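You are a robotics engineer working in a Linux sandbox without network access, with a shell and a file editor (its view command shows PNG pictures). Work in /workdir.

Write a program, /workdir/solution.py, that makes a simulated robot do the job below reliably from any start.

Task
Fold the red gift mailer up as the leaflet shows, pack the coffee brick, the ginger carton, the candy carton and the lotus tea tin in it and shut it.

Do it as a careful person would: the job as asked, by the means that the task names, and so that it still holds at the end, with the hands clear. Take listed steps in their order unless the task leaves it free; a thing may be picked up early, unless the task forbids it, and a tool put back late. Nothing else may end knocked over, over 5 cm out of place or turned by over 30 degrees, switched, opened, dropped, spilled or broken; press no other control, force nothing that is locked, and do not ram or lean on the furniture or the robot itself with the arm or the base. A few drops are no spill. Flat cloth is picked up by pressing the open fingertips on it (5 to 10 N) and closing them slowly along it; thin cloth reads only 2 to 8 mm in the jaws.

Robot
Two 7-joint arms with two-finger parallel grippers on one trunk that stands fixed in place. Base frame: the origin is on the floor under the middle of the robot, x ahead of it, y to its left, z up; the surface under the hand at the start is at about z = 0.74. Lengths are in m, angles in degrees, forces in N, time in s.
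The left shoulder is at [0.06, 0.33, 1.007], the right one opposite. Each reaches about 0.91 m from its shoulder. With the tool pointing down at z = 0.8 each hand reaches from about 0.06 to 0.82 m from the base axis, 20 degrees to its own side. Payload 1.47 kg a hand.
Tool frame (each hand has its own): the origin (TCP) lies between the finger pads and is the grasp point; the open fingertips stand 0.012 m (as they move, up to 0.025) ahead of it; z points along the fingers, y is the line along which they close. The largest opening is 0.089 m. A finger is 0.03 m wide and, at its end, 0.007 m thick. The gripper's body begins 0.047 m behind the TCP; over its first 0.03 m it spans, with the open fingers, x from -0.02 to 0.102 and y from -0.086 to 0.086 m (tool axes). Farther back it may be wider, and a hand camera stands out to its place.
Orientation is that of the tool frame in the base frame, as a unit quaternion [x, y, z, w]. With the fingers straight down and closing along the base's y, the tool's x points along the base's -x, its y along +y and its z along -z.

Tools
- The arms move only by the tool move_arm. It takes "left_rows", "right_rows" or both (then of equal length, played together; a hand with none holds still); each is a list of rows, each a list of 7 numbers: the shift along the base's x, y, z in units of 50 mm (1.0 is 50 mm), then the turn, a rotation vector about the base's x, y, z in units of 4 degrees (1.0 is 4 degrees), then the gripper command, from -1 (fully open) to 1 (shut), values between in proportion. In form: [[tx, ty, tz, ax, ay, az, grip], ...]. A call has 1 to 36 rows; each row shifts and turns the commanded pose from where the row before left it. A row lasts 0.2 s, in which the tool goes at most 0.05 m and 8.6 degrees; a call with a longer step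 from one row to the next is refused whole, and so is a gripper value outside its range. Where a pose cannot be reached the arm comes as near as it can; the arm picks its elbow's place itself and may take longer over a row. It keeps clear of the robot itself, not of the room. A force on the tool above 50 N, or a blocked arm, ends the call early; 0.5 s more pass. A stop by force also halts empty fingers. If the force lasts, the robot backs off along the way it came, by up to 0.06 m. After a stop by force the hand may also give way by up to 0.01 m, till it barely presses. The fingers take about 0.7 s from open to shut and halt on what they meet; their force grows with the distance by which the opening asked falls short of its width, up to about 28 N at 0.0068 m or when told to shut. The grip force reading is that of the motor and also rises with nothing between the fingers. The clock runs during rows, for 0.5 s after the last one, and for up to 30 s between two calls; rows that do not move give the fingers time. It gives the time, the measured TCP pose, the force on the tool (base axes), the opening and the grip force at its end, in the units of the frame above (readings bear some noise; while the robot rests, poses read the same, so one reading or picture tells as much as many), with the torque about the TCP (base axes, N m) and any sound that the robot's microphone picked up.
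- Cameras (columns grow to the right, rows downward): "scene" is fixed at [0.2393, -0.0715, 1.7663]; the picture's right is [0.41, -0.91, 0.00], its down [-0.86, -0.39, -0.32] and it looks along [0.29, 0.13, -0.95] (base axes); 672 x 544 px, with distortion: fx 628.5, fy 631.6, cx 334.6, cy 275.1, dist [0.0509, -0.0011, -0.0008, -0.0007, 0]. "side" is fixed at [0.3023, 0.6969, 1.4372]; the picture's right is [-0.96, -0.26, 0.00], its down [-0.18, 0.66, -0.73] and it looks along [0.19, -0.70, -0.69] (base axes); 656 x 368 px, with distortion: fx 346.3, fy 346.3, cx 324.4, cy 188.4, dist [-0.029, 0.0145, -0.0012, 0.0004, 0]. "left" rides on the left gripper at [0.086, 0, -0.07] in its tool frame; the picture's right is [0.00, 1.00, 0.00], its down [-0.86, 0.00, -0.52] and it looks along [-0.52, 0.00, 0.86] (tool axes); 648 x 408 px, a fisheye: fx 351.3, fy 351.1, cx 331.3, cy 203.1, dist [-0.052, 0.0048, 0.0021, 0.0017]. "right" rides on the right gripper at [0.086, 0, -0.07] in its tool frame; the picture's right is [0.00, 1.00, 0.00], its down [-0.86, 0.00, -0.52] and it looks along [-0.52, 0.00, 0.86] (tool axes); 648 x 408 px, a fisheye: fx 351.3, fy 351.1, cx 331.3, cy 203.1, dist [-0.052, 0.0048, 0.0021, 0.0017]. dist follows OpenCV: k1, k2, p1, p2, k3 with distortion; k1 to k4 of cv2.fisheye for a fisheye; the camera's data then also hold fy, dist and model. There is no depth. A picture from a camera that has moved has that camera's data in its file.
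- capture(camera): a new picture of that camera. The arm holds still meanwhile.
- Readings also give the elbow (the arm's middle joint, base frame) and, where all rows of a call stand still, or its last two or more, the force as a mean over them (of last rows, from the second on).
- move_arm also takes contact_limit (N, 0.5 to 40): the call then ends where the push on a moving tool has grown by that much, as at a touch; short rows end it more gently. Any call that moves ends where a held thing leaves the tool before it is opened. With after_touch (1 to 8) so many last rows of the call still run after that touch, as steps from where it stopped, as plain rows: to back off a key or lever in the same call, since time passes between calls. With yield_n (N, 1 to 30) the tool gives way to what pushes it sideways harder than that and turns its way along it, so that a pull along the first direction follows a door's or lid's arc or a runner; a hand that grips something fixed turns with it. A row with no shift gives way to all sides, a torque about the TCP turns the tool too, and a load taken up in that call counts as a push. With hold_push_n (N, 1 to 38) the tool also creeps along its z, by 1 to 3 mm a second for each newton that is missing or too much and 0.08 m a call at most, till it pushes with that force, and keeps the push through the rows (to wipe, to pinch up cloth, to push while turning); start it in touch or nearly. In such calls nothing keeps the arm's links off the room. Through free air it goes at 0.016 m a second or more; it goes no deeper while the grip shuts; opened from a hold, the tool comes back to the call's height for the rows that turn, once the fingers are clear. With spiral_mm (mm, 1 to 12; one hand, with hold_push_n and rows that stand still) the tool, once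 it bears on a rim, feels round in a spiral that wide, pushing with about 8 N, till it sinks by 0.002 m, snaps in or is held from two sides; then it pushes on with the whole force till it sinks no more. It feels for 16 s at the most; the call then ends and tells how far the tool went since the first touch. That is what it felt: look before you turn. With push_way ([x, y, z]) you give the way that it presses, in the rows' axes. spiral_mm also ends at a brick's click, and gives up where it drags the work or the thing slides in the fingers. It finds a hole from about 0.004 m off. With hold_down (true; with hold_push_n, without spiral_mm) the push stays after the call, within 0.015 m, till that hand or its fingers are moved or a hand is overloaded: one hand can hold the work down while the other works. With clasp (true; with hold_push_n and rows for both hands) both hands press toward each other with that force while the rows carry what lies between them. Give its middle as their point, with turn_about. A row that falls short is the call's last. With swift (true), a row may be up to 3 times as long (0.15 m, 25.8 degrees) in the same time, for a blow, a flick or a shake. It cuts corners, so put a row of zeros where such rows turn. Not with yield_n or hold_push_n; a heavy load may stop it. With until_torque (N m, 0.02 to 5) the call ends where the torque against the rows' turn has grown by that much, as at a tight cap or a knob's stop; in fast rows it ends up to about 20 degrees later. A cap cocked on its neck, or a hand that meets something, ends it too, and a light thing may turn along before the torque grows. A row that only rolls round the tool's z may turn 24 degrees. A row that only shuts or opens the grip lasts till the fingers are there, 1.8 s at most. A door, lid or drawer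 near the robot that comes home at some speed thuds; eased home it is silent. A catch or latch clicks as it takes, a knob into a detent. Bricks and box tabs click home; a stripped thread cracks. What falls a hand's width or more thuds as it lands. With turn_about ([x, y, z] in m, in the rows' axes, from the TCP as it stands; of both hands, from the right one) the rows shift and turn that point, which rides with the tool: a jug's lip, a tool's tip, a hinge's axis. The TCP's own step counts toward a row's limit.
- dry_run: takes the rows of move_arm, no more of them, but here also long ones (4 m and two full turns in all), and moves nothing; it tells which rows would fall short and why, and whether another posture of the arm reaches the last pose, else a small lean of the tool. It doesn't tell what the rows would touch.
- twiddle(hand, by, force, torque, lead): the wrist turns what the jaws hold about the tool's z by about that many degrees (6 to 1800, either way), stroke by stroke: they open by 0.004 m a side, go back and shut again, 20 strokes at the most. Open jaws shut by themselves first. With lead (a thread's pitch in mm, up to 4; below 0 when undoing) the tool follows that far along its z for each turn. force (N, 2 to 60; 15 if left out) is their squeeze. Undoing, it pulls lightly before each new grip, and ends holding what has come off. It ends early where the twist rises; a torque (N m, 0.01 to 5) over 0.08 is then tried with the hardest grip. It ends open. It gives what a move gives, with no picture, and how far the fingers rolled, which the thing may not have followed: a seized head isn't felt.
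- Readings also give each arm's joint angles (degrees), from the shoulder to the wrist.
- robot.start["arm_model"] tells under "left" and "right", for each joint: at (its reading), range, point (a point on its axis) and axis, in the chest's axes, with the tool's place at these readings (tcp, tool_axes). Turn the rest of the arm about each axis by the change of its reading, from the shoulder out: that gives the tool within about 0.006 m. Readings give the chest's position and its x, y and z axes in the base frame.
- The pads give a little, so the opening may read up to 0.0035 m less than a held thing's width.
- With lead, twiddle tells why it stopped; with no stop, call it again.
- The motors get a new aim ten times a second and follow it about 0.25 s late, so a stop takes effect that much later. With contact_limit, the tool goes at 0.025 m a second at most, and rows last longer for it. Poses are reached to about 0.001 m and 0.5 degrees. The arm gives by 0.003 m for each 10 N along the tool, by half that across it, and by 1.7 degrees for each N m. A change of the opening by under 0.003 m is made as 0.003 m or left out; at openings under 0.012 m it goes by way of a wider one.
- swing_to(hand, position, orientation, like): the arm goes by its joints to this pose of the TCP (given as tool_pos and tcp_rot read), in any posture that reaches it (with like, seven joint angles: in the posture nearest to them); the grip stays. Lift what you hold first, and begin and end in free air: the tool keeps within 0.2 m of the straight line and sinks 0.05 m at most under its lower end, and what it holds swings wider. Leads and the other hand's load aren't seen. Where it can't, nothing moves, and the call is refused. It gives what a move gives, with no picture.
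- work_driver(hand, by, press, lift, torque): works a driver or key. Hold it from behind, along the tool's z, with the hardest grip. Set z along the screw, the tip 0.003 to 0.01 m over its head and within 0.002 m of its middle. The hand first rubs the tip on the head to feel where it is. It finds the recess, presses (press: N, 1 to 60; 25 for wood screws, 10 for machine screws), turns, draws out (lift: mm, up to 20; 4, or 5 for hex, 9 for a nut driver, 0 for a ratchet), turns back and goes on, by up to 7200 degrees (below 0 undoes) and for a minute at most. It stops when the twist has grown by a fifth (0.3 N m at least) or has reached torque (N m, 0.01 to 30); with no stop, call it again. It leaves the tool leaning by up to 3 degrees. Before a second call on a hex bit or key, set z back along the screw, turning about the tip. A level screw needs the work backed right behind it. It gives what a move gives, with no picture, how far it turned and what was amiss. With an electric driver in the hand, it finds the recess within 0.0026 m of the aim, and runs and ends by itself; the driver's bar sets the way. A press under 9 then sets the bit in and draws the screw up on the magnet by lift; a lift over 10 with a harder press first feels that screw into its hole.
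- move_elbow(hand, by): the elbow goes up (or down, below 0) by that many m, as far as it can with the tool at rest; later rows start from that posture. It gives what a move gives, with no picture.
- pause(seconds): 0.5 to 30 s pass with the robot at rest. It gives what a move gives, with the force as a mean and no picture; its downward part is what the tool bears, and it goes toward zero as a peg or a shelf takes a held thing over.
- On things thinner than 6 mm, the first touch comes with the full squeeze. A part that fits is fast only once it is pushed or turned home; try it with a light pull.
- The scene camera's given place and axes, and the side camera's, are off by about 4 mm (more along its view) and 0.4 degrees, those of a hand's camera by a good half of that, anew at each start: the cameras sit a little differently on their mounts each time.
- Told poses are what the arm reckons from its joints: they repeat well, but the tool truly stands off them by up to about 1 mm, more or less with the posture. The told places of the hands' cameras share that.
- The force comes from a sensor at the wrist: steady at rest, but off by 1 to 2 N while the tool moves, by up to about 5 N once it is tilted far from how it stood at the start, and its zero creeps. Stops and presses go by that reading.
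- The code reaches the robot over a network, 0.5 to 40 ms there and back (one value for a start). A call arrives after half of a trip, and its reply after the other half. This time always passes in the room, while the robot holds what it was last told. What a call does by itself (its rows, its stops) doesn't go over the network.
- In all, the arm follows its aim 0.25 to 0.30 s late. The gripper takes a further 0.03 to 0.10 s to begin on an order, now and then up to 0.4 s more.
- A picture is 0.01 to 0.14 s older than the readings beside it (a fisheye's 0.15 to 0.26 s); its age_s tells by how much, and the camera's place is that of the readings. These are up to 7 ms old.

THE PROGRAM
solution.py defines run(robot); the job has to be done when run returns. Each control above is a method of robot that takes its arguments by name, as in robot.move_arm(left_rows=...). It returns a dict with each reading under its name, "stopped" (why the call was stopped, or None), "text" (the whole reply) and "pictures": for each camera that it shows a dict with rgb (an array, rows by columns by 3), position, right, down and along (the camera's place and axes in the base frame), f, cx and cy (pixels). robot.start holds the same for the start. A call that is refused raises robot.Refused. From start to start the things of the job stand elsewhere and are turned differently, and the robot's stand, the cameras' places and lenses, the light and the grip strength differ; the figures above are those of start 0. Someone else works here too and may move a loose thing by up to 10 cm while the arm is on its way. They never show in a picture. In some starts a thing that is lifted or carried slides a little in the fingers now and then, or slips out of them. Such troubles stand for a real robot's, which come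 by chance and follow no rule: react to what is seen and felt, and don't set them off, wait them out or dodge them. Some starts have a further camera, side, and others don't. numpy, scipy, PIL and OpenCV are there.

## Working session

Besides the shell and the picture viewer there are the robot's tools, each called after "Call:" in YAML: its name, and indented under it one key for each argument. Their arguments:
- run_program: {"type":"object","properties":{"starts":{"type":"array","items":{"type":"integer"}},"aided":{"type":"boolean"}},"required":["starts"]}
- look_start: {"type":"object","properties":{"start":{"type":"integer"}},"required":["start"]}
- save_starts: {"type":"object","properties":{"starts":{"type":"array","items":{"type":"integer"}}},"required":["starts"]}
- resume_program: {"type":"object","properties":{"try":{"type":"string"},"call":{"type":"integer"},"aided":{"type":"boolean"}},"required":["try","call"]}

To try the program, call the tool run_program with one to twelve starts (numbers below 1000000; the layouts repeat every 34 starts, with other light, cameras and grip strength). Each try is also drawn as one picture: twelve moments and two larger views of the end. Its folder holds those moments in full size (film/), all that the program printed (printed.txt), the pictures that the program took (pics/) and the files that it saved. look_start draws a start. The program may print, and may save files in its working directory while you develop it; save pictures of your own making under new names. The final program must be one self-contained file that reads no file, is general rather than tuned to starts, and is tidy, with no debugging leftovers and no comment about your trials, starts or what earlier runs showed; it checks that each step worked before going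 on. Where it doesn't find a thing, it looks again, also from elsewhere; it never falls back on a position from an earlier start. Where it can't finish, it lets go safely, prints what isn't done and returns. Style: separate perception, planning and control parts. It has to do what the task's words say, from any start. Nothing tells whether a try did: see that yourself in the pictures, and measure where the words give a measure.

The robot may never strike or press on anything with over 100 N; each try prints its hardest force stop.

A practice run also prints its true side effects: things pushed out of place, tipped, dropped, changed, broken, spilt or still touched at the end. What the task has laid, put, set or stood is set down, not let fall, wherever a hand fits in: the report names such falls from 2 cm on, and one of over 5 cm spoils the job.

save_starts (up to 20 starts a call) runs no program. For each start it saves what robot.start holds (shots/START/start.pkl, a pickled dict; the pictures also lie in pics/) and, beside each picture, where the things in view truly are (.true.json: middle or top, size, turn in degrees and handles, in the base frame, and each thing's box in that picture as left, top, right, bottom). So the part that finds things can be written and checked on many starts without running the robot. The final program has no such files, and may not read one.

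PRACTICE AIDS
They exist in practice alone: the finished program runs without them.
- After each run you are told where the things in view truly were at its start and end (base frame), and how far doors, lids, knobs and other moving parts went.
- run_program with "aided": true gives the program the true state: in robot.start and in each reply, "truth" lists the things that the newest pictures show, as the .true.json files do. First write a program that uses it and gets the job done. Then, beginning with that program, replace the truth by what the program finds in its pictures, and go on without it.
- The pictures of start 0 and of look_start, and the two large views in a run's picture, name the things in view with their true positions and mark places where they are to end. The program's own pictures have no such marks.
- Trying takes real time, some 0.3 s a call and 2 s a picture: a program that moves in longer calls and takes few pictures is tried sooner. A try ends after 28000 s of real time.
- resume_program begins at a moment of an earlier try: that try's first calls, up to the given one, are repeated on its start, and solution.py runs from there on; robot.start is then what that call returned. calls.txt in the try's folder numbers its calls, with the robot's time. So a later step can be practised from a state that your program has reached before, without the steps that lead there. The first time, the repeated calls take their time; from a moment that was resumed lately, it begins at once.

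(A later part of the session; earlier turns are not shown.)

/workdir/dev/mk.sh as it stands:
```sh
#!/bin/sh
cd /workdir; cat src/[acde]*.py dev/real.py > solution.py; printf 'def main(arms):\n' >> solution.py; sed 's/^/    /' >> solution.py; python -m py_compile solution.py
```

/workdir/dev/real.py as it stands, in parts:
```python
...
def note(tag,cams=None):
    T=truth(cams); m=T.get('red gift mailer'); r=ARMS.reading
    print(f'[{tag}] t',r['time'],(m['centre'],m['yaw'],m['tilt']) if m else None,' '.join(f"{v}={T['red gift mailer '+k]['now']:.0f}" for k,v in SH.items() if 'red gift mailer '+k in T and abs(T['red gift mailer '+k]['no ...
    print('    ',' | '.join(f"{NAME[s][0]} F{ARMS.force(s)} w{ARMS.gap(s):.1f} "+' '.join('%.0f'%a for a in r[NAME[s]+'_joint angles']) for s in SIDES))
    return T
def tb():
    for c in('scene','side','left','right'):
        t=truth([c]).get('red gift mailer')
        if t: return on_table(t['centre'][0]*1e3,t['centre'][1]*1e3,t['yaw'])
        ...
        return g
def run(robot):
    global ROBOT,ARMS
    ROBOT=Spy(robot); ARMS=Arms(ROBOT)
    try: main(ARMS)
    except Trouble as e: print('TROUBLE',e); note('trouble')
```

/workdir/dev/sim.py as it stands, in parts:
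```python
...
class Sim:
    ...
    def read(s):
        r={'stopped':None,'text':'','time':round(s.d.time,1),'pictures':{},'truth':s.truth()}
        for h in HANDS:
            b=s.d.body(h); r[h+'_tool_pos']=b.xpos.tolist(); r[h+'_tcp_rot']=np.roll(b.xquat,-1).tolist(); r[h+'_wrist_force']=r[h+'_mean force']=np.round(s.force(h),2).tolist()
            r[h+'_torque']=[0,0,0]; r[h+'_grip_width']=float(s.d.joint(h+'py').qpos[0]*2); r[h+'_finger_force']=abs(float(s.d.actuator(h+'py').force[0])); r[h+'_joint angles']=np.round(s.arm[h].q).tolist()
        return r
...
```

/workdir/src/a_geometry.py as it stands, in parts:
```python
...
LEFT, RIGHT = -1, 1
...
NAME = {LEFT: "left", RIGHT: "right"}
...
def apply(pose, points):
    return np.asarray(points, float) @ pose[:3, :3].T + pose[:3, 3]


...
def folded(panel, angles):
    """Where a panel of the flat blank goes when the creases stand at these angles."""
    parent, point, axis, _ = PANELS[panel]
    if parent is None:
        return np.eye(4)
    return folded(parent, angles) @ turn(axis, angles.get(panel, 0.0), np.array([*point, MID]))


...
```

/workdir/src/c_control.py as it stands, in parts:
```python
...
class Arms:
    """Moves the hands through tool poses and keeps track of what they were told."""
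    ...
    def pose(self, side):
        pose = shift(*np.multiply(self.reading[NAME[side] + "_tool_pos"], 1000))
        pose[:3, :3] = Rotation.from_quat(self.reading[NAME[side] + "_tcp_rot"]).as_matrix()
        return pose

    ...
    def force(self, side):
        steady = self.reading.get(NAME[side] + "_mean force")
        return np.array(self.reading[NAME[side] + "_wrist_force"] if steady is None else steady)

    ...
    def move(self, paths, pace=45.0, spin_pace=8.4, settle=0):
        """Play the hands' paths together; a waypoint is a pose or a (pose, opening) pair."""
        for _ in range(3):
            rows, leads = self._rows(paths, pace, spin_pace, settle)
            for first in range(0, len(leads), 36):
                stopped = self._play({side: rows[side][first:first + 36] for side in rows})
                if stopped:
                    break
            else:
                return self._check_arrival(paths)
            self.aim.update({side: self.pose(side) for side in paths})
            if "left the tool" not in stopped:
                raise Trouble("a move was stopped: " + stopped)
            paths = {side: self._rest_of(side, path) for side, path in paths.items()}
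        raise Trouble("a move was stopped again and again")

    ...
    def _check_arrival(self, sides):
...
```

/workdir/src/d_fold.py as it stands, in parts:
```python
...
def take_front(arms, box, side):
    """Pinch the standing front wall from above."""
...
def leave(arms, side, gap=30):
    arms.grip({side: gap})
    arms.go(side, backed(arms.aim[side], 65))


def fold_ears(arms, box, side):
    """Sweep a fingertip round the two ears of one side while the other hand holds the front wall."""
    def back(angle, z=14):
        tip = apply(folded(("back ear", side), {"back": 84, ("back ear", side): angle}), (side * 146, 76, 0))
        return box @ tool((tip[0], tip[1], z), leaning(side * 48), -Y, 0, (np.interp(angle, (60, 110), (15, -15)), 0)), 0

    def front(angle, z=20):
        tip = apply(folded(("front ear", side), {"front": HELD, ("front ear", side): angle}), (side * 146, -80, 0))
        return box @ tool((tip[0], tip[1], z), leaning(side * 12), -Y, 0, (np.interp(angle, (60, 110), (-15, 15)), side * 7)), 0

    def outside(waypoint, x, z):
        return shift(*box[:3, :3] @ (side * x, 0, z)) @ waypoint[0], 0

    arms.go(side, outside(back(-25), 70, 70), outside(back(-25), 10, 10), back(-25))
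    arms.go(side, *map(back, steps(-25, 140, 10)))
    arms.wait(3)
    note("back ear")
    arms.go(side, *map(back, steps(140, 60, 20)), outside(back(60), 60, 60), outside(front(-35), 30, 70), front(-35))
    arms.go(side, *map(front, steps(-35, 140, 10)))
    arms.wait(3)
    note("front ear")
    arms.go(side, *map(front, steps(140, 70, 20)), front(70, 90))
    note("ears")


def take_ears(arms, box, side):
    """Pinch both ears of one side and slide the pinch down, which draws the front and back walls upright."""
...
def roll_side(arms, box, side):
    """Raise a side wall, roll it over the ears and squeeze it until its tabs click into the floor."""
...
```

```bash
cd /workdir; ls runs/037_start0/pics | head -60; cat runs/037_start0/calls.txt | sed -n 44,110p | cut -c1-120; cat dev/crop.py; cat dev/sim.py
```

```text
065_side.json
065_side.png
073_scene.json
073_scene.png
074_side.json
074_side.png
078_scene.json
078_scene.png
079_side.json
079_side.png
082_side.json
082_side.png
083_scene.json
083_scene.png
093_side.json
093_side.png
098_side.json
098_side.png
100_side.json
100_side.png
113_side.json
113_side.png
118_side.json
118_side.png
120_side.json
120_side.png
121_scene.json
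121_scene.png
126_side.json
126_side.png
127_scene.json
127_scene.png
128_left.json
128_left.png
132_side.json
132_side.png
133_scene.json
133_scene.png
134_left.json
134_left.png
136_side.json
136_side.png
137_scene.json
137_scene.png
138_left.json
138_left.png
140_side.json
140_side.png
141_scene.json
141_scene.png
142_left.json
142_left.png
144_side.json
144_side.png
145_scene.json
145_scene.png
146_left.json
146_left.png
148_side.json
148_side.png
44 71.9 s move_arm
45 77.1 s move_arm
46 77.1 s capture
47 78.0 s move_arm
48 79.4 s move_arm
49 81.3 s move_arm
50 83.6 s move_arm
51 90.1 s pause
52 90.1 s capture
53 90.1 s capture
54 91.7 s move_arm
55 93.0 s move_arm
56 94.0 s move_arm
57 94.0 s capture
58 94.0 s capture
59 95.3 s move_arm
60 98.8 s swing_to
61 98.8 s capture
62 98.8 s capture
63 100.5 s move_arm
64 101.7 s move_arm
65 103.0 s move_arm
66 103.7 s move_arm
67 107.5 s move_arm
68 111.4 s move_arm
69 114.9 s pause
70 114.9 s capture
71 118.2 s move_arm
72 122.4 s move_arm
73 125.9 s pause
74 125.9 s capture
75 127.6 s move_arm
76 127.6 s capture
77 130.4 s move_arm
78 131.5 s move_arm
79 132.9 s move_arm
80 133.6 s move_arm
81 134.8 s move_arm
82 135.7 s move_arm
83 139.1 s move_arm
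84 143.0 s move_arm
85 146.5 s pause
86 146.5 s capture
87 149.7 s move_arm
88 153.8 s move_arm
89 157.3 s pause
90 157.3 s capture
91 159.1 s move_arm
92 159.1 s capture
93 159.1 s capture
94 160.0 s move_arm
95 161.2 s move_arm
96 162.1 s move_arm
97 163.3 s move_arm
98 163.3 s capture
99 163.3 s capture
100 163.3 s capture
101 164.5 s move_arm
102 165.4 s move_arm
103 166.5 s move_arm
104 166.6 s capture
105 166.6 s capture
106 166.6 s capture
107 167.7 s move_arm
108 167.7 s capture
109 167.7 s capture
110 167.8 s capture
import sys,cv2,numpy as np,glob
# crop.py run x0 y0 x1 y1 scale cols name...
run=glob.glob(f'runs/{sys.argv[1]}*')[0]; x0,y0,x1,y1=map(int,sys.argv[2:6]); k=float(sys.argv[6]); cols=int(sys.argv[7])
ims=[]
for n in sys.argv[8:]:
    f=(glob.glob(f'{run}/pics/{n}*.png')+glob.glob(f'{run}/film/{n}*'))[0]; im=cv2.resize(cv2.imread(f)[y0:y1,x0:x1],None,fx=k,fy=k,interpolation=cv2.INTER_CUBIC); cv2.putText(im,n,(4,16),0,.6,(255,255,0),1); ims.append(im)
ims+=[ims[0]*0]*(-len(ims)%cols)
cv2.imwrite('view/c.png',np.vstack([np.hstack(ims[i:i+cols]) for i in range(0,len(ims),cols)]))
"""Own rough model: floating hands + elastoplastic mailer, from measured figures. For designing moves only."""
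import numpy as np, mujoco, cv2, copy, pickle
from scipy.spatial.transform import Rotation as Rot
from scipy.spatial import ConvexHull
TH=2.7
from arm import Arm
def rect(x0,x1,y0,y1): return [(x0,y0),(x1,y0),(x1,y1),(x0,y1)]
def mir(p,sx,sy=1): return [(x*sx,y*sy) for x,y in p]
EAR=[(100,64),(154,64),(156.5,66),(156.5,101),(131,114.5),(100,117)]
WING=[(91.8,122),(103,124),(118,137),(132,156),(142,172),(142,212),(91.8,230)]
P={'base':(None,None,None,[rect(-103.3,103.3,-60.5,60.5)],0),
 'front wall':('base',(0,-60.5),(-1,0),[rect(-100,100,-119,-60.5)],200),
 'back wall':('base',(0,60.5),(1,0),[rect(-100,100,60.5,119.6)],200),
 'lid':('back wall',(0,119.6),(1,0),[rect(-91.8,91.8,119.6,237.2)],184),
 'tuck flap':('lid',(0,237.2),(1,0),[[(-87,237.2),(87,237.2),(87,269),(82,283),(67,289.5),(-67,289.5),(-82,283),(-87,269)]],174)}
for n,s in(('right',1),('left',-1)):
    P[n+' outer wall']=('base',(103.3*s,0),(0,-s),[mir(rect(103.3,162.4,-61.5,61.5),s)],121)
    P[n+' wall top']=(n+' outer wall',(162.4*s,0),(0,-s),[mir(rect(162.4,169.2,-57.5,57.5),s)],115)
    P[n+' inner wall']=(n+' wall top',(169.2*s,0),(0,-s),[mir([(169.2,-57.5),(226.4,-54.5),(226.4,54.5),(169.2,57.5)],s)],115)
    P[n+' front ear']=('front wall',(100*s,-90),(0,-s),[mir(EAR,s,-1)],53)
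    P[n+' back ear']=('back wall',(100*s,90),(0,-s),[mir(EAR,s,1)],53)
    P[n+' lid wing']=('lid',(91.8*s,177),(0,-s),[mir(WING,s)],108)
def tl(w): return (np.sqrt(55**2-(w/2-9)**2)-29.65)
def f(*a): return ' '.join('%.6g'%v for v in a)
def box(name,x0,x1,y0,y1,z0,z1,extra=''):
    return f'<geom name="{name}" type="box" pos="{f((x0+x1)/2e3,(y0+y1)/2e3,(z0+z1)/2e3)}" size="{f(abs(x1-x0)/2e3,abs(y1-y0)/2e3,abs(z1-z0)/2e3)}" {extra}/>'
GOODS={'coffee brick':(78,48,26),'ginger carton':(70,44,24),'candy carton':(74,40,22),'lotus tea tin':(50,50,26)}
def build(c,yaw,goods):
    meshes=[]
    def body(n):
        par,piv,ax,polys,wd=P[n]
        s=f'<body name="{n}"'+(f' pos="{f(c[0],c[1],0.74+TH/2e3)}" euler="0 0 {yaw}"><freejoint/>' if par is None else '>')
        if par: s+=f'<joint name="{n}" pos="{f(piv[0]/1e3,piv[1]/1e3,0)}" axis="{f(*ax,0)}" stiffness="{1.05*wd/1e3/np.radians(12.5):.4f}" damping="{wd/1e3*0.02:.5f}" armature="2e-5" frictionloss="{wd/1e3*0.01:.5f}" range="-100 {130 if "top" in n else 175}"/>'
        for i,p in enumerate(polys):
            p=np.array(p,float); col='density="225" rgba=".8 .2 .2 1"' if len(p)==4 else 'density="130" rgba=".9 .3 .25 1"'
            if len(p)==4:
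                k=1.5*('inner' in n); s+=box(f'{n}#{i}',p[:,0].min(),p[:,0].max(),p[:,1].min()+k,p[:,1].max()-k,-TH/2,TH/2,col)
            else:
                sx=np.sign(p[1,0]); sy=np.sign(p[0,1])
                if 'ear' in n: bs=[(100,156.5,64,101),(100,131,64,115.5)]; es=[((156.5,101),(131,114.5),20)]
                elif 'wing' in n: bs=[(91.8,142,172,212),(91.8,132,156,215),(91.8,118,137,220),(91.8,103,124,226)]; es=[((103,124),(118,137),12),((118,137),(132,156),15),((132,156),(142,172),15),((142,212),(100,227),15)]
                else: bs=[(-87,87,237.2,272),(-72,72,237.2,289.5)]; es=[((87,272),(72,289.5),15),((-72,289.5),(-87,272),15)]; sx=1
                for j,(x0,x1,y0,y1) in enumerate(bs): s+=box(f'{n}#{j}',x0*sx,x1*sx,y0*sy,y1*sy,-TH/2+.01*j,TH/2-.01*j,col)
                for j,(a,b,w) in enumerate(es):
                    a=np.array(a,float);b=np.array(b,float);v=b-a;L=np.linalg.norm(v);v/=L;c_=((a+b)/2+np.array([-v[1],v[0]])*w/2)*[sx,sy]; v=v*[sx,sy]
                    s+=f'<geom name="{n}#e{j}" type="box" pos="{f(*c_/1e3,0)}" size="{f(L/2e3,w/2e3,TH/2e3-1e-4)}" euler="0 0 {np.degrees(np.arctan2(v[1],v[0]))}" density="40" rgba=".9 .3 .25 1"/>'
        for k in P:
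            if P[k][0]==n: s+=body(k)
        return s+'</body>'
    B=body('base')
    meshes.append('<mesh name="palm" vertex="'+f(*[v/1e3 for x0,x1,y,z in((-20,26,48,-47),(-23,29,52,-55),(-37,37,42,-150)) for x in(x0,x1) for s in(-1,1) for v in(x,s*y,z)])+'"/>')
    H='';A='';E=''
    for h,y in(('left',.25),('right',-.25)):
        ct='contype="%d" conaffinity="%d" rgba="%s"'%((2,1,'.25 .25 .35 1') if h=='left' else (4,1,'.25 .35 .25 1'))
        cw=ct.split('rgba')[0]+'rgba=".9 .9 .9 1"'
        H+=f'<body name="{h}_t" mocap="true" pos="0.42 {y} 1.02" quat="0 0 1 0"/><body name="{h}" pos="0.42 {y} 1.02" quat="0 0 1 0" gravcomp="1"><freejoint/><inertial pos="0 0 0" mass="1" diaginertia=".01 .01 .01"/>'
        H+=f'<geom name="{h} palm" type="mesh" mesh="palm" {cw}/>'+box(h+' aux',-55,-30,-20,20,-122,-82,ct)+box(h+' cam',70,103,-16,16,-97,-63,ct)+box(h+' stalk',33,75,-5,5,-120,-92,ct)+box(h+' wrist',-40,40,-40,40,-300,-150,cw)
        for s,t in((1,'p'),(-1,'m')):
            for k,(a,b_) in (('ik',(15,5)),('ok1',(6,6)),('ok2',(6,6))): H+=f'<geom name="{h} {k}{t}" type="box" size="{a/1e3} {b_/1e3} .03" pos="0 0 -.07" euler="5 0 0" {ct}/>'
        for s,t in((1,'p'),(-1,'m')):
            H+=f'<body name="{h}{t}" gravcomp="1"><inertial pos="0 0 0" mass=".1" diaginertia="1e-4 1e-4 1e-4"/><joint name="{h}{t}y" type="slide" axis="0 {s} 0" damping="30" armature=".2"/><joint name="{h}{t}z" type="slide" axis="0 0 1" damping="200" armature="1"/>'
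            H+=box(f'{h} pad{t}',-15,15,0,4.4*s,-37,0,ct+' condim="4" friction="0.35 0.003 0"')+box(f'{h} back{t}',-15,15,2*s,7*s,-37,-1.5,ct)+box(f'{h} rib{t}',-8,8,7*s,13*s,-40,-9,ct)+box(f'{h} piv{t}',-14,14,4*s,17*s,-53,-38,ct)+box(f'{h} fb{t}',-11,11,14*s,32*s,-67,-52,ct)+'</body>'
            A+=f'<position name="{h}{t}y" joint="{h}{t}y" kp="8000" forcerange="-28 28"/><position name="{h}{t}z" joint="{h}{t}z" kp="100000"/>'
        H+='</body>'
        E+=f'<weld body1="{h}_t" body2="{h}" solref="0.034 1" solimp="0.6 0.6 0.001" torquescale="2.5"/><joint joint1="{h}py" joint2="{h}my" solref="0.003 1"/>'
    G=''
    for (n,d),(x,y,a) in zip(GOODS.items(),goods):
        g=f'type="cylinder" size="{f(.025,.013)}"' if 'tin' in n else f'type="box" size="{f(*np.array(d)/2e3)}"'
        G+=f'<body name="{n}" pos="{f(x,y,0.74+d[2]/2e3)}" euler="0 0 {a}"><freejoint/><geom name="{n}" {g} mass=".05" friction=".7" rgba=".9 .8 .2 1"/></body>'
    X=''.join(f'<exclude body1="{a}" body2="{b}"/>' for n in('left','right') for a,b in((n+' outer wall',n+' inner wall'),))
    return f'''<mujoco><option timestep="0.001" integrator="implicitfast" cone="elliptic" impratio="10"><flag midphase="disable"/></option>
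<default><geom friction="0.4" solref="0.005 1" solimp="0.99 0.9995 0.0004"/></default><asset>{''.join(meshes)}</asset>
<worldbody><geom name="table" type="plane" size="2 2 .1" pos="0 0 0.74"/>{B}{H}{G}</worldbody><contact>{X}</contact><equality>{E}</equality><actuator>{A}</actuator></mujoco>'''
SH={'front wall':'F','back wall':'B','lid':'L','tuck flap':'T','right outer wall':'Ro','right wall top':'Rt','right inner wall':'Ri','left outer wall':'Lo','left wall top':'Lt','left inner wall':'Li','right front ear':'rf','left front ear':'lf','right back ear':'rb','left back ear':'lb','right lid wing':'rw','left lid wing':'lw'}
HANDS=('left','right')
class Sim:
    class Refused(Exception): pass
    def __init__(s,c=(0.45,0),yaw=-90,goods=((.4,.42,0),(.55,.42,0),(.4,-.42,0),(.55,-.42,0)),angles={}):
        s.m=m=mujoco.MjModel.from_xml_string(build(c,yaw,goods)); s.d=d=mujoco.MjData(m)
        s.ja=np.array([m.joint(n).qposadr[0] for n in SH]); s.held=set(); s.lock={}; s.frames=[]; s.touch={}; s.near=1.; s.verbose=True
        for n,k in SH.items():
            if k in angles: d.qpos[m.joint(n).qposadr[0]]=m.qpos_spring[m.joint(n).qposadr[0]]=np.radians(angles[k])
        s.ji=[m.joint(n).id for n in SH]; s.My=np.array([1.05e-3*P[n][4] for n in SH]); p=np.degrees(m.qpos_spring[s.ja])
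        s.hi=p/0.57+12.5; s.lo=p-12.5; s.e=s.hi-p; s.arm={h:Arm(h) for h in HANDS}
        s.p={h:d.mocap_pos[i].copy() for i,h in enumerate(HANDS)}; s.R={h:Rot.from_quat([0,1,0,0]) for h in HANDS}; s.w={h:88.8 for h in HANDS}; s.g={h:-1 for h in HANDS}
        for h in HANDS:
            for t in 'pm': d.joint(h+t+'y').qpos=.0444; d.joint(h+t+'z').qpos=tl(88.8)/1e3
            s.fingers(h)
        s.hg={h:[i for i in range(m.ngeom) if m.geom(i).name.startswith(h+' ') and '#' not in m.geom(i).name] for h in HANDS}
        s.run(0.1); s.start=s.read()
    def fingers(s,h):
        w=float(np.clip(s.d.joint(h+'py').qpos[0]*2e3,0,89)); z=tl(w)
        for sg,t in((1,'p'),(-1,'m')):
            s.d.actuator(h+t+'y').ctrl=s.w[h]/2e3; s.d.actuator(h+t+'z').ctrl=z/1e3
            el=np.array([np.interp(w,[0,44.5,89],[47,67,81]),np.interp(w,[0,44.5,89],[-42,-50,-66])])
            for k,a,b in(('ik',(20,-75.9),(w/2+11,z-46)),('ok1',(35,-90.9),el),('ok2',el,(w/2+26,z-61))):
                a=np.array(a,float);b=np.array(b,float);g=s.m.geom(f'{h} {k}{t}');v=b-a
                g.pos=[0,sg*(a+b)[0]/2e3,(a+b)[1]/2e3]; g.size[2]=np.linalg.norm(v)/2e3+.004; an=-np.arctan2(sg*v[0],v[1]); g.quat=[np.cos(an/2),np.sin(an/2),0,0]; s.m.geom_rbound[g.id]=.06; s.m.geom_aabb[g.id,3:]=g.size
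    def run(s,T,mv={}):
        n=int(round(T/0.01)); m,d=s.m,s.d; Y=np.radians(18)
        for i in range(n):
            for j,h in enumerate(HANDS):
                if h in mv:
                    dp,dr=mv[h]; s.p[h]=s.p[h]+dp/n; s.R[h]=Rot.from_rotvec(dr/n)*s.R[h]
                    d.mocap_pos[j]=s.p[h]; d.mocap_quat[j]=np.roll(s.R[h].as_quat(),1)
                s.w[h]+=np.clip((1-s.g[h])*44.4-(7 if s.g[h]>=1 else 0)*(d.joint(h+'py').qpos[0]>.0003)-s.w[h],-1.3,1.3); s.fingers(h)
            mujoco.mj_step(m,d,10)
            q=d.qpos[s.ja]; s.crease(0.01)
            for n_ in HANDS:   # tab catch
                k=[list(SH).index(n_+x) for x in(' outer wall',' wall top',' inner wall')]; a=q[k]
                tipx=103.3+59.1*np.cos(a[0])+6.8*np.cos(a[0]+a[1])+57.2*np.cos(a.sum())
                if n_ not in s.lock and a.sum()>4.4 and tipx>94.5 and a[0]>1.45: s.lock[n_]=k
            for k in s.lock.values(): m.qpos_spring[s.ja[k]]=np.pi/2; m.jnt_stiffness[[m.joint(list(SH)[i]).id for i in k]]=3
            if i%5==0: s.contacts()
    def crease(s,dt):
        m=s.m; q=np.degrees(s.d.qpos[s.ja]); p=np.degrees(m.qpos_spring[s.ja]); up=q>s.hi; dn=q<s.lo
        p=p+0.57*np.where(up,q-s.hi,0)+0.57*np.where(dn,q-s.lo,0); s.e=np.maximum(s.e,abs(q-p))
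        t=0.61*(q-7.7); rl=(t>p)&(q>12.5); p=p+np.where(rl,(t-p)*(1-np.exp(-dt/4)),0)
        s.hi=np.where(up,q,np.where(dn,p+12.5,s.hi)); s.lo=np.where(dn,q,np.where(up|rl,p-12.5,s.lo))
        m.qpos_spring[s.ja]=np.radians(p); m.jnt_stiffness[s.ji]=s.My/np.radians(s.e)
    def contacts(s):
        m,d=s.m,s.d; F=np.zeros(6); acc={}
        for i in range(d.ncon):
            a,b=(m.geom(int(g)).name for g in d.contact[i].geom)
            ha,hb=(n.split()[0] in HANDS and '#' not in n for n in(a,b))
            if ha!=hb:
                if hb: a,b=b,a
                mujoco.mj_contactForce(m,d,i,F); k=(a,SH.get(b.split('#')[0],b.split('#')[0])); acc[k]=acc.get(k,0)+F[0]
        for k,v in acc.items(): s.touch[k]=max(s.touch.get(k,0),v)
    def force(s,h):
        m,d=s.m,s.d; F=np.zeros(6); T=np.zeros(3)
        for i in range(d.ncon):
            c=d.contact[i]; a,b=(int(g) in s.hg[h] for g in c.geom)
            if a!=b: mujoco.mj_contactForce(m,d,i,F); T+=c.frame.reshape(3,3).T@F[:3]*(1 if b else -1)
        return T
    def truth(s):
        d=s.d; b=d.body('base'); R=b.xmat.reshape(3,3)
        T=[{'name':'red gift mailer','centre':np.round(b.xpos,4).tolist(),'yaw':round(float(np.degrees(np.arctan2(R[1,0],R[0,0]))),1),'tilt':round(float(np.degrees(np.arccos(min(1,R[2,2])))))}]
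        for n in GOODS:
            b=d.body(n); R=b.xmat.reshape(3,3); T.append({'name':n,'centre':np.round(b.xpos,4).tolist(),'yaw':round(float(np.degrees(np.arctan2(R[1,0],R[0,0]))),1),'tilt':round(float(np.degrees(np.arccos(min(1,R[2,2])))))})
        return T+[{'name':'red gift mailer '+n,'now':float(np.degrees(d.qpos[a]))} for n,a in zip(SH,s.ja)]
    def read(s):
        r={'stopped':None,'text':'','time':round(s.d.time,1),'pictures':{},'truth':s.truth()}
        for h in HANDS:
            b=s.d.body(h); r[h+'_tool_pos']=b.xpos.tolist(); r[h+'_tcp_rot']=np.roll(b.xquat,-1).tolist(); r[h+'_wrist_force']=r[h+'_mean force']=np.round(s.force(h),2).tolist()
            r[h+'_torque']=[0,0,0]; r[h+'_grip_width']=float(s.d.joint(h+'py').qpos[0]*2); r[h+'_finger_force']=abs(float(s.d.actuator(h+'py').force[0])); r[h+'_joint angles']=np.round(s.arm[h].q).tolist()
        return r
    def gap(s):
        pts={}
        for h in HANDS:
            g=[i for i in s.hg[h] if s.m.geom_type[i]==6]+[]; pts[h]=(s.d.geom_xpos[g],s.d.geom_xmat[g].reshape(-1,3,3),s.m.geom_size[g])
            b=s.d.body(h); R=b.xmat.reshape(3,3); pts[h]=tuple(np.concatenate([a,[v]]) for a,v in zip(pts[h],(b.xpos+R@[.003,0,-.1],R,[.03,.052,.052])))
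        U=np.array([(x,y,z) for x in(-1,0,1) for y in(-1,0,1) for z in(-1,-.5,0,.5,1)])
        for a,b in(HANDS,HANDS[::-1]):
            c,R,z=pts[a]; V=(np.einsum('gij,gkj->gki',R,U[None]*z[:,None])+c[:,None]).reshape(-1,3); c,R,z=pts[b]
            D=np.abs(np.einsum('gji,gkj->gki',R,V[None]-c[:,None]))-z[:,None]; s.near=min(s.near,float(np.linalg.norm(np.maximum(D,0),axis=2).min()))
    def move_arm(s,left_rows=None,right_rows=None,hold_push_n=None,push_way=None,**kw):
        rows={h:r for h,r in(('left',left_rows),('right',right_rows)) if r}
        for h in rows:
            if h in s.held: s.held.discard(h); s.p[h]=s.d.body(h).xpos.copy()
            if hold_push_n: s.held.add(h)
        for i in range(len(next(iter(rows.values())))):
            mv={}
            for h,r in rows.items():
                r=np.array(r[i]); mv[h]=(r[:3]*0.05,np.radians(r[3:6]*4)); s.g[h]=r[6]
                if hold_push_n:
                    way=np.array(push_way,float) if push_way is not None else s.R[h].apply([0,0,1])
                    mv[h]=(mv[h][0]+way*np.clip((hold_push_n+s.force(h)@way)*0.0002,-.002,.002),mv[h][1])
            s.run(0.2,mv); s.gap()
            for h in rows: s.arm[h].track(s.p[h],s.R[h].as_matrix())
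        s.run(0.3); return s.read()
    def pause(s,seconds):
        s.run(0.2); s.crease(seconds); s.run(0.2); return s.read()
    def swing_to(s,hand,position,orientation,like=None):
        s.run(1.0,{hand:(np.array(position)-s.p[hand],(Rot.from_quat(orientation)*s.R[hand].inv()).as_rotvec())}); s.run(.3); return s.read()
    def capture(s,camera): return {'truth':s.truth(),'pictures':{}}
    def note(s,tag='',snap=True):
        T=s.truth(); print(f'[{tag}]',T[0]['centre'],T[0]['yaw'],T[0]['tilt'],' '.join(f"{SH[t['name'][16:]]}={t['now']:.0f}" for t in T[5:] if abs(t['now'])>1.5),'lock' ,list(s.lock),'gap %.0f'%(s.near*1e3))
        if s.touch: print('      ',', '.join(f'{a[0]}.{a.split()[1]}-{b}:{v:.1f}' for (a,b),v in sorted(s.touch.items()) if v>0.05))
        print('      ',' | '.join(s.arm[h].report() for h in HANDS))
        s.touch={}; s.near=.1
        if snap is not False: s.frames.append((tag,s.polys()))
    def polys(s):
        m,d=s.m,s.d; out=[]
        for i in range(1,m.ngeom):
            if m.geom_type[i]==7: k=m.geom_dataid[i]; V=m.mesh_vert[m.mesh_vertadr[k]:m.mesh_vertadr[k]+m.mesh_vertnum[k]]
            elif m.geom_type[i]==5: V=np.array([(.025*np.cos(a),.025*np.sin(a),z) for a in np.arange(12)*np.pi/6 for z in(-.013,.013)])
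            else: V=np.array([(x,y,z) for x in(-1,1) for y in(-1,1) for z in(-1,1)])*m.geom_size[i]
            out.append((V@d.geom_xmat[i].reshape(3,3).T+d.geom_xpos[i],m.geom_rgba[i,:3].copy()))
        return out
    def sheet(s,path,views=((25,25),(90,3)),centre=(0.47,0,0.83),scale=900,cols=4,size=(460,330)):
        ims=[np.vstack([draw(p,az,el,centre,scale,size,tag) for az,el in views]) for tag,p in s.frames]
        ims+=[ims[0]*0]*(-len(ims)%cols)
        cv2.imwrite(path,np.vstack([np.hstack(ims[i:i+cols]) for i in range(0,len(ims),cols)])[...,::-1])
    def save(s,path): pickle.dump((s.d.qpos.copy(),s.m.qpos_spring.copy(),s.m.jnt_stiffness.copy(),s.p,s.R,s.w,s.g,s.lock,s.hi,s.lo,s.e,s.arm),open(path,'wb'))
    def load(s,path):
        s.d.qpos[:],s.m.qpos_spring[:],s.m.jnt_stiffness[:],s.p,s.R,s.w,s.g,s.lock,s.hi,s.lo,s.e,s.arm=pickle.load(open(path,'rb')); s.d.qvel[:]=0
        s.run(0.1,{h:(np.zeros(3),np.zeros(3)) for h in HANDS}); s.start=s.read(); return s
def draw(polys,az,el,c,scale,size,tag):
    """az 0: seen from the robot, az 90: seen from the robot's right."""
    W,Hh=size; a,e=np.radians(az),np.radians(el)
    fw=np.array([np.cos(a)*np.cos(e),np.sin(a)*np.cos(e),-np.sin(e)]); r=np.array([np.sin(a),-np.cos(a),0]); dn=np.cross(fw,r)
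    im=np.full((Hh,W,3),(215,195,160),np.uint8); Z=np.full((Hh,W),9.,np.float32); ID=np.zeros((Hh,W),np.int32); U,V_=np.meshgrid(np.arange(W),np.arange(Hh)); k=0
    for V,col in polys:
        Q=(V-c)@np.array([r,dn,fw]).T*[scale,scale,1]+[W/2,Hh/2,0]; hull=ConvexHull(V); seen={}
        for t,eq in zip(hull.simplices,hull.equations):
            if eq[:3]@fw>-1e-3: continue
            key=tuple(np.round(eq[:3],2)); k+=key not in seen; seen.setdefault(key,k)
            q=Q[t]; x0,y0=np.maximum(np.floor(q[:,:2].min(0)).astype(int),0); x1,y1=np.minimum(np.ceil(q[:,:2].max(0)).astype(int)+1,[W,Hh])
            if x1<=x0 or y1<=y0: continue
            A=np.c_[q[:,:2],np.ones(3)]
            if abs(np.linalg.det(A))<1e-6: continue
            Bc=np.stack([U[y0:y1,x0:x1],V_[y0:y1,x0:x1],np.ones((y1-y0,x1-x0))],-1)@np.linalg.inv(A); z=Bc@q[:,2]
            mk=(Bc>=-1e-6).all(-1)&(z<Z[y0:y1,x0:x1]); Z[y0:y1,x0:x1][mk]=z[mk]; ID[y0:y1,x0:x1][mk]=seen[key]
            im[y0:y1,x0:x1][mk]=np.clip(col*255*(0.75+0.3*eq[:3]@np.array([-.4,-.3,.85])),0,255)
    ed=np.zeros_like(ID,bool); ed[1:]|=ID[1:]!=ID[:-1]; ed[:,1:]|=ID[:,1:]!=ID[:,:-1]; im[ed]=im[ed]//2
    cv2.putText(im,str(tag),(4,16),0,0.55,(0,0,200),1); im[:,0]=0; return im
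```

```bash
cd /workdir; python dev/crop.py 037 180 0 520 280 1.6 3 065_side 074_side 079_side 093_side 098_side 100_side 113_side 118_side 120_side
```

```text
(no output)
```

View /workdir/view/c.png

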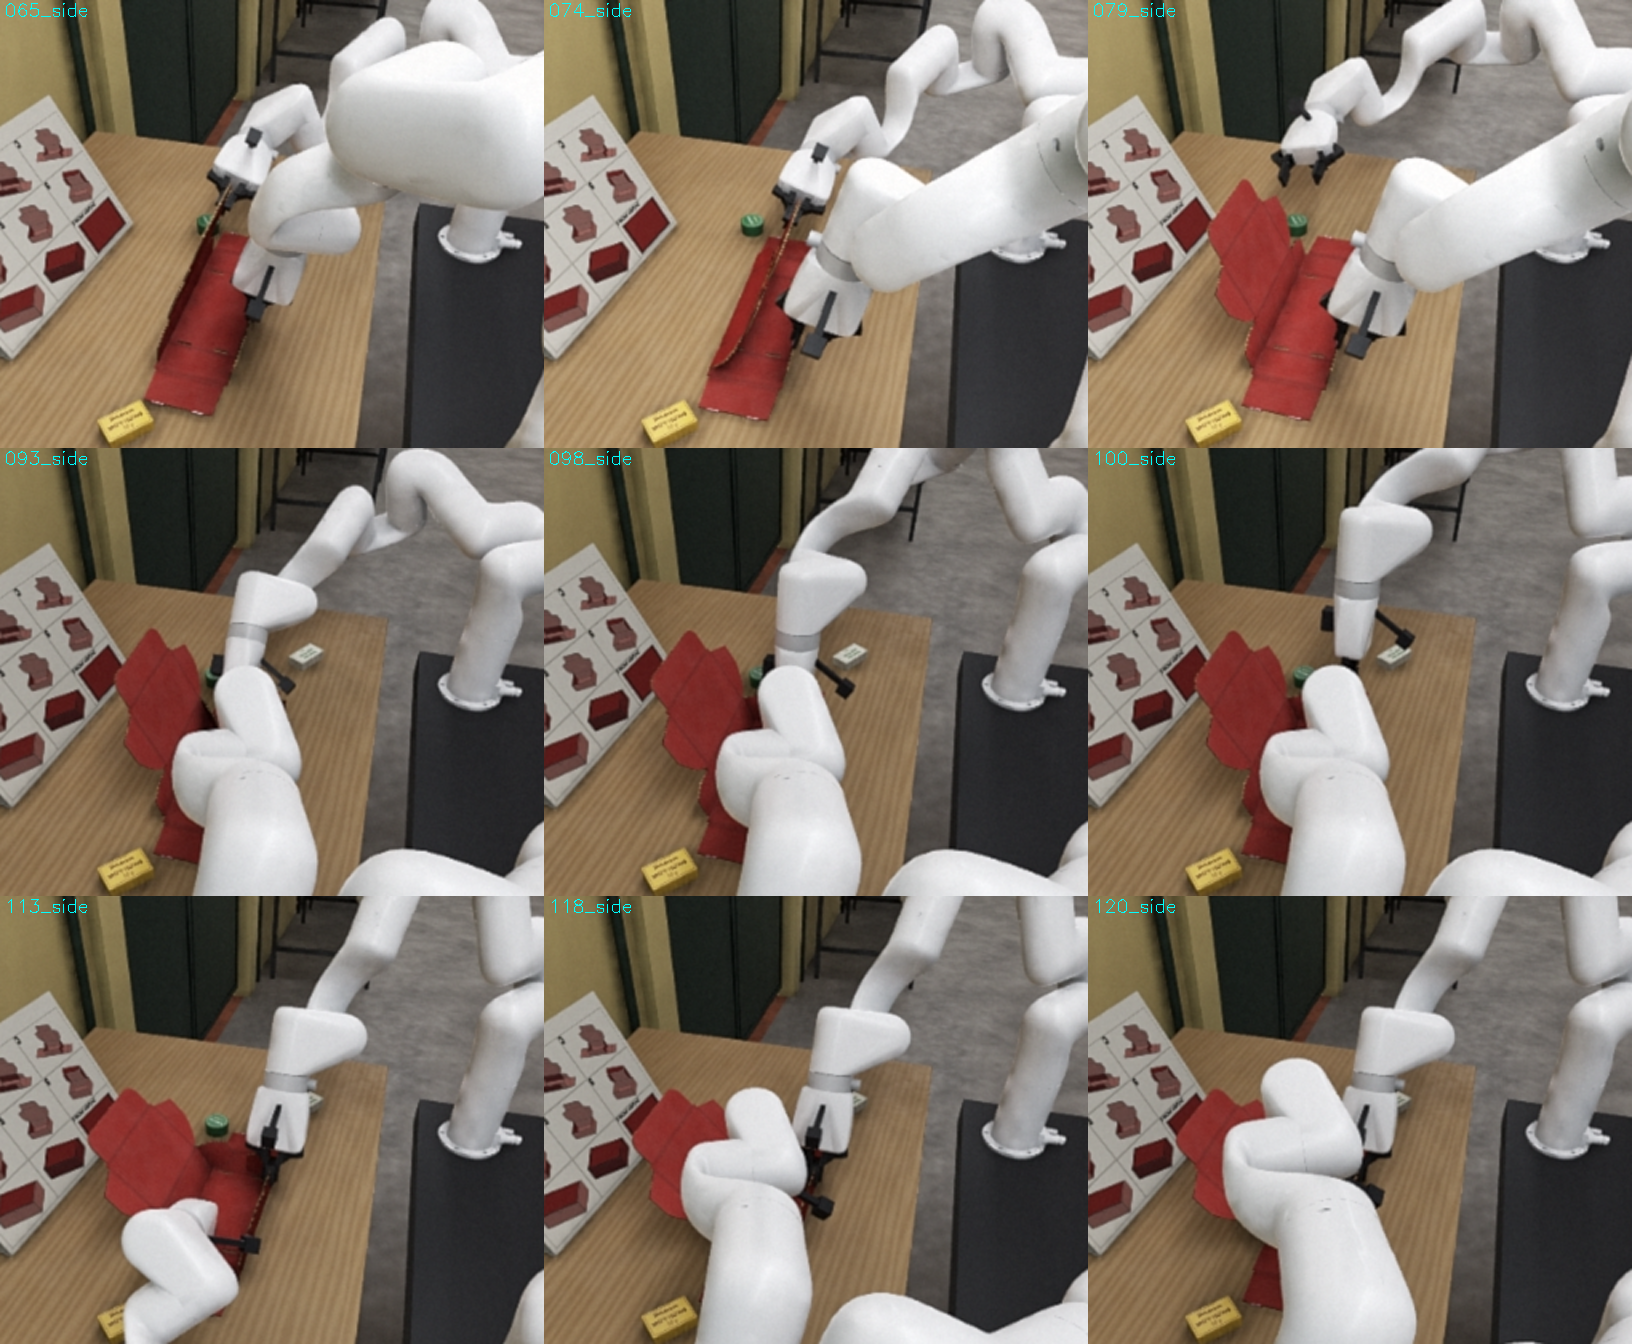

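```bash
cd /workdir; python - <<'EOF'
import re
s=open('src/d_fold.py').read()
s=s.replace('''    def back(angle, z=14):
        tip = apply(folded(("back ear", side), {"back": 84, ("back ear", side): angle}), (side * 146, 76, 0))
''','''    def back(angle):
        z = np.interp(angle, (-25, 50, 140), (20, 34, 26))
        tip = apply(folded(("back ear", side), {"back": 80, ("back ear", side): angle}), (side * 146, 81, 0))
''')
s=s.replace('''note("back ear")''','''note("back ear",['side','scene'])''').replace('''note("ears")''','''note("ears",['side','scene'])''')
open('src/d_fold.py','w').write(s)
s=open('dev/real.py').read()
s=s.replace("def run(robot):","""_ca=Arms._check_arrival
def _check(self,sides):
    for s in sides:
        d=self.pose(s)[:3,3]-self.aim[s][:3,3]; f=np.linalg.norm(self.force(s))
        if np.linalg.norm(d)>1.5+0.6*f: print('   miss',NAME[s],self.reading['time'],d,'F %.1f'%f,[l for l in self.reading['text'].split('\\n') if 'allow' in l or 'short' in l])
    _ca(self,sides)
Arms._check_arrival=_check
def run(robot):""")
open('dev/real.py','w').write(s)
s=open('src/c_control.py').read()
s=s.replace('''            else:
                return self._check_arrival(paths)
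''','''            else:
                goals = {side: [self.aim[side]] for side in paths}
                try:
                    return self._check_arrival(paths)
                except Trouble:
                    if attempt:
                        raise
                    paths = goals
                    continue
''').replace("for _ in range(3):\n            rows, leads","for attempt in range(3):\n            rows, leads")
open('src/c_control.py','w').write(s)
EOF
dev/mk.sh <<'EOF'
arms.asked[LEFT]=0
box=tb(); note('start',['side','scene']); fold_ears(arms,box,RIGHT); take_front(arms,box,RIGHT); leave(arms,LEFT); fold_ears(arms,box,LEFT); box=tb(); take_ears(arms,box,LEFT); roll_side(arms,box,RIGHT)
note('end',['side','scene','right'])
EOF
```

```text
(no output)
```

Call:
resume_program:
  try: "037_start0"
  call: 66
  aided: true

```text
start 0: the program ran to its end; ended at 187 s after 80 calls; force stops 0; side effects: tet box right front ear is still touched; tet box left front ear is still touched; tet box left back ear is still touched; picture: runs/038_start0/film.png
truly, at the start (base frame, m): red gift mailer middle [0.429, 0.037, 0.741], turned -93.0 degrees; coffee brick middle [0.416, 0.361, 0.753], turned -22.0 degrees; red gift mailer inside top [0.433, 0.037, 0.743], turned -93.0 degrees; ginger carton middle [0.571, 0.282, 0.752], turned -132.0 degrees; candy carton middle [0.409, -0.353, 0.751], turned 60.0 degrees; lotus tea tin middle [0.6, -0.232, 0.753], turned 126.0 degrees; red gift mailer right inner wall middle [0.419, -0.161, 0.741], turned to 0.0 degrees (shut 90.0, open 0.0); red gift mailer right wall top middle [0.421, -0.129, 0.741], turned to 0.0 degrees (shut 90.0, open 0.0); red gift mailer right outer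 wall middle [0.422, -0.096, 0.741], turned to -0.0 degrees (shut 90.0, open 0.0); red gift mailer right front ear middle [0.334, -0.086, 0.741], turned to -0.0 degrees (shut 90.0, open 0.0); red gift mailer right back ear middle [0.511, -0.094, 0.741], turned to 0.0 degrees (shut 90.0, open 0.0); red gift mailer left wall top middle [0.437, 0.202, 0.741], turned to 0.0 degrees (shut 90.0, open 0.0); red gift mailer left inner wall middle [0.438, 0.235, 0.741], turned to 0.0 degrees (shut 90.0, open 0.0); red gift mailer left outer wall middle [0.435, 0.17, 0.741], turned to -0.0 degrees (shut 90.0, open 0.0); red gift mailer left front ear middle [0.346, 0.168, 0.741], turned to -0.0 degrees (shut 90.0, open 0.0); red gift mailer left back ear middle [0.524, 0.159, 0.741], turned to 0.0 degrees (shut 90.0, open 0.0)
truly, at the end (base frame, m): red gift mailer middle [0.496, 0.004, 0.742], turned -90.0 degrees; coffee brick middle [0.416, 0.361, 0.753], turned -22.0 degrees; red gift mailer inside top [0.5, 0.005, 0.743], turned -90.0 degrees; ginger carton middle [0.571, 0.282, 0.752], turned -132.0 degrees; candy carton middle [0.409, -0.353, 0.751], turned 60.0 degrees; lotus tea tin middle [0.591, -0.232, 0.753], turned 126.0 degrees; red gift mailer right front ear middle [0.462, -0.1, 0.77], turned to 80.6 degrees (shut 90.0, open 0.0); red gift mailer left front ear middle [0.461, 0.104, 0.77], turned to 89.6 degrees (shut 90.0, open 0.0); red gift mailer left back ear middle [0.535, 0.105, 0.775], turned to 89.6 degrees (shut 90.0, open 0.0); red gift mailer right back ear middle [0.538, -0.102, 0.775], turned to 75.8 degrees (shut 90.0, open 0.0); red gift mailer right outer wall middle [0.497, -0.128, 0.743], turned to 2.3 degrees (shut 90.0, open 0.0);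 red gift mailer left outer wall middle [0.495, 0.137, 0.742], turned to 0.8 degrees (shut 90.0, open 0.0); red gift mailer right wall top middle [0.497, -0.161, 0.746], turned to 34.6 degrees (shut 90.0, open 0.0); red gift mailer left wall top middle [0.495, 0.17, 0.742], turned to 0.5 degrees (shut 90.0, open 0.0); red gift mailer right inner wall middle [0.497, -0.187, 0.765], turned to -0.7 degrees (shut 90.0, open 0.0); red gift mailer left inner wall middle [0.495, 0.203, 0.743], turned to 0.1 degrees (shut 90.0, open 0.0)
truly, parts that move: red gift mailer right inner wall turns from 90 (shut) to 0 (open) degrees: 0 at the start, -0.7 to 13.6 on the way, -0.7 at the end; red gift mailer right wall top turns from 90 (shut) to 0 (open) degrees: 0 at the start, 0 to 34.6 on the way, 34.6 at the end; red gift mailer right outer wall turns from 90 (shut) to 0 (open) degrees: -0 at the start, -0 to 16 on the way, 2.3 at the end; red gift mailer right front ear turns from 90 (shut) to 0 (open) degrees: -0 at the start, -16.3 to 138.4 on the way, 80.6 at the end; red gift mailer right back ear turns from 90 (shut) to 0 (open) degrees: 0 at the start, -4.1 to 138.4 on the way, 75.8 at the end; red gift mailer left wall top turns from 90 (shut) to 0 (open) degrees: 0 at the start, 0 to 0.5 on the way, 0.5 at the end; red gift mailer left inner wall turns from 90 (shut) to 0 (open) degrees: 0 at the start, 0 to 0.1 on the way, 0.1 at the end; red gift mailer left outer wall turns from 90 (shut) to 0 (open) degrees: -0 at the start, -0.2 to 7.7 on the way, 0.8 at the end
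     l F[-2.5  1.5 12.5] w3.2 139 -64 -100 118 -70 70 -109 | r F[ 0.3  0.2 -0.1] w30.1 114 -24 -90 145 -5 24 -64
[pushed] t 168.5 ([0.494, 0.006, 0.741], -90.0, 0) F=91 B=75 rf=78 lf=92 rb=78 lb=92
     l F[-3.7  1.9 17.3] w3.2 139 -64 -100 118 -70 70 -109 | r F[0.3 0.2 0. ] w30.1 114 -24 -90 145 -5 24 -64
[pushed] t 169.7 ([0.494, 0.006, 0.741], -90.0, 0) F=92 B=77 rf=78 lf=91 rb=78 lb=91
     l F[-5.4  5.4 24.4] w3.2 139 -64 -101 118 -70 69 -109 | r F[0.3 0.2 0. ] w30.1 114 -24 -90 145 -5 24 -64
[pushed] t 170.7 ([0.494, 0.006, 0.741], -90.0, 0) F=92 B=78 rf=78 lf=91 rb=78 lb=91
     l F[-8.8  6.7 29.9] w3.2 140 -64 -101 118 -70 69 -109 | r F[0.3 0.3 0.1] w30.1 114 -24 -90 145 -5 24 -64
[relaxed] t 171.7 ([0.495, 0.005, 0.742], -90.0, 0) F=92 B=78 rf=78 lf=90 rb=78 lb=90
     l F[ 0.   0.  -0.3] w3.2 140 -64 -101 118 -70 70 -109 | r F[0.3 0.3 0. ] w30.1 114 -24 -90 145 -5 24 -64
[under] t 176.0 ([0.495, 0.007, 0.757], -90.0, 8) F=92 Lo=8 lf=90 lb=90
     l F[ 0.1 -0.5 -0.3] w3.2 132 -68 -99 122 -72 63 -112 | r F[ 0.7  0.3 -0.2] w0.0 96 -83 -109 132 -48 42 -162
   miss right 181.1 [ 0.4  0.8 -1.6] F 0.5 ["right joints allow a turn about the tool's z of: [310.0, -70.0]"]
[over] t 181.1 ([0.496, 0.004, 0.742], -90.0, 0) Ro=2 Rt=35 rf=78 lf=90 rb=78 lb=90
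     l F[ 0.4 -0.6  3.2] w3.2 140 -64 -100 117 -70 70 -109 | r F[0.2 0.1 0.4] w56.3 144 -45 -107 118 -51 59 -116
[down] t 183.0 ([0.496, 0.004, 0.742], -90.0, 0) F=90 Ro=2 Rt=35 rf=85 lf=90 rb=78 lb=90
     l F[ 0.3 -0.4  2.9] w3.2 140 -64 -100 117 -70 70 -109 | r F[0.2 0.  0.2] w33.9 148 -47 -112 118 -54 56 -114
   miss right 184.6 [ 1.4  0.6 -1.1] F 0.4 ["right joints allow a turn about the tool's z of: [310.0, -70.0]"]
[nearly] t 184.6 ([0.496, 0.004, 0.742], -90.0, 0) Ro=2 Rt=35 rf=86 lf=90 rb=76 lb=90
     l F[ 0.2 -0.2  2.7] w3.2 140 -64 -100 117 -70 70 -109 | r F[ 0.3 -0.1  0.2] w13.6 147 -47 -113 119 -56 55 -114
[squeezed] t 186.2 ([0.496, 0.004, 0.742], -90.0, 0) Ro=2 Rt=35 rf=89 lf=90 rb=76 lb=90
     l F[ 0.5 -0.4  2.7] w3.2 140 -64 -100 117 -70 70 -109 | r F[ 0.2 -0.1  0.2] w7.7 147 -47 -113 119 -56 55 -114
[rolled] t 187.3 ([0.496, 0.004, 0.742], -90.0, 0) Ro=2 Rt=35 rf=81 lf=90 rb=76 lb=90
     l F[ 0.5 -0.3  2.5] w3.2 140 -64 -100 117 -70 70 -109 | r F[0.3 0.1 0. ] w23.7 147 -47 -113 119 -56 55 -114
[end] t 187.3 ([0.496, 0.004, 0.742], -90.0, 0) Ro=2 Rt=35 rf=81 lf=90 rb=76 lb=90
     l F[ 0.5 -0.3  2.5] w3.2 140 -64 -100 117 -70 70 -109 | r F[0.3 0.1 0. ] w23.7 147 -47 -113 119 -56 55 -114
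```

```bash
cd /workdir; head -24 runs/038_start0/printed.txt | grep -v '^     l'; ls runs/038_start0/pics | grep png | tr '\n' ' '
```

```text
[start] t 103.7 ([0.494, 0.006, 0.742], -90.0, 0) F=88 B=74
[back ear] t 115.0 ([0.495, 0.006, 0.742], -90.0, 0) F=87 B=74 rf=-16 rb=138
[front ear] t 125.8 ([0.494, 0.006, 0.742], -90.0, 0) F=87 B=72 rf=138 rb=78
[ears] t 127.6 ([0.494, 0.006, 0.742], -90.0, 0) F=87 rf=78 rb=78
[back ear] t 146.8 ([0.494, 0.006, 0.742], -90.0, 1) F=87 B=74 rf=78 rb=78 lb=139
[front ear] t 157.7 ([0.493, 0.006, 0.742], -90.0, 1) F=88 B=72 rf=78 lf=136 rb=78 lb=79
[ears] t 159.4 ([0.494, 0.006, 0.742], -90.0, 1) F=87 rf=78 lf=77 rb=78 lb=79
[ears pinched] t 164.1 ([0.494, 0.006, 0.742], -90.0, 1) F=87 B=71 rf=78 lf=89 rb=78 lb=89
   miss right 166.2 [-0.3  0.1 -1.7] F 0.3 ["right joints allow a turn about the tool's z of: [290.0, -150.0]"]
[pushed] t 167.4 ([0.494, 0.006, 0.741], -90.0, 0) F=87 B=71 rf=78 lf=91 rb=78 lb=91
[pushed] t 168.5 ([0.494, 0.006, 0.741], -90.0, 0) F=91 B=75 rf=78 lf=92 rb=78 lb=92
[pushed] t 169.7 ([0.494, 0.006, 0.741], -90.0, 0) F=92 B=77 rf=78 lf=91 rb=78 lb=91
[pushed] t 170.7 ([0.494, 0.006, 0.741], -90.0, 0) F=92 B=78 rf=78 lf=91 rb=78 lb=91
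091_scene.png 092_side.png 093_scene.png 098_side.png 099_scene.png 104_side.png 106_side.png 107_scene.png 119_side.png 120_scene.png 125_side.png 127_side.png 128_scene.png 129_scene.png 134_side.png 135_scene.png 136_left.png 140_side.png 141_scene.png 142_left.png 144_side.png 145_scene.png 146_left.png 148_side.png 149_scene.png 150_left.png 152_side.png 153_scene.png 154_left.png 156_side.png 157_scene.png 158_left.png 161_side.png 165_side.png 167_side.png 169_side.png 171_side.png 173_side.png 174_side.png 175_scene.png 176_right.png 
```

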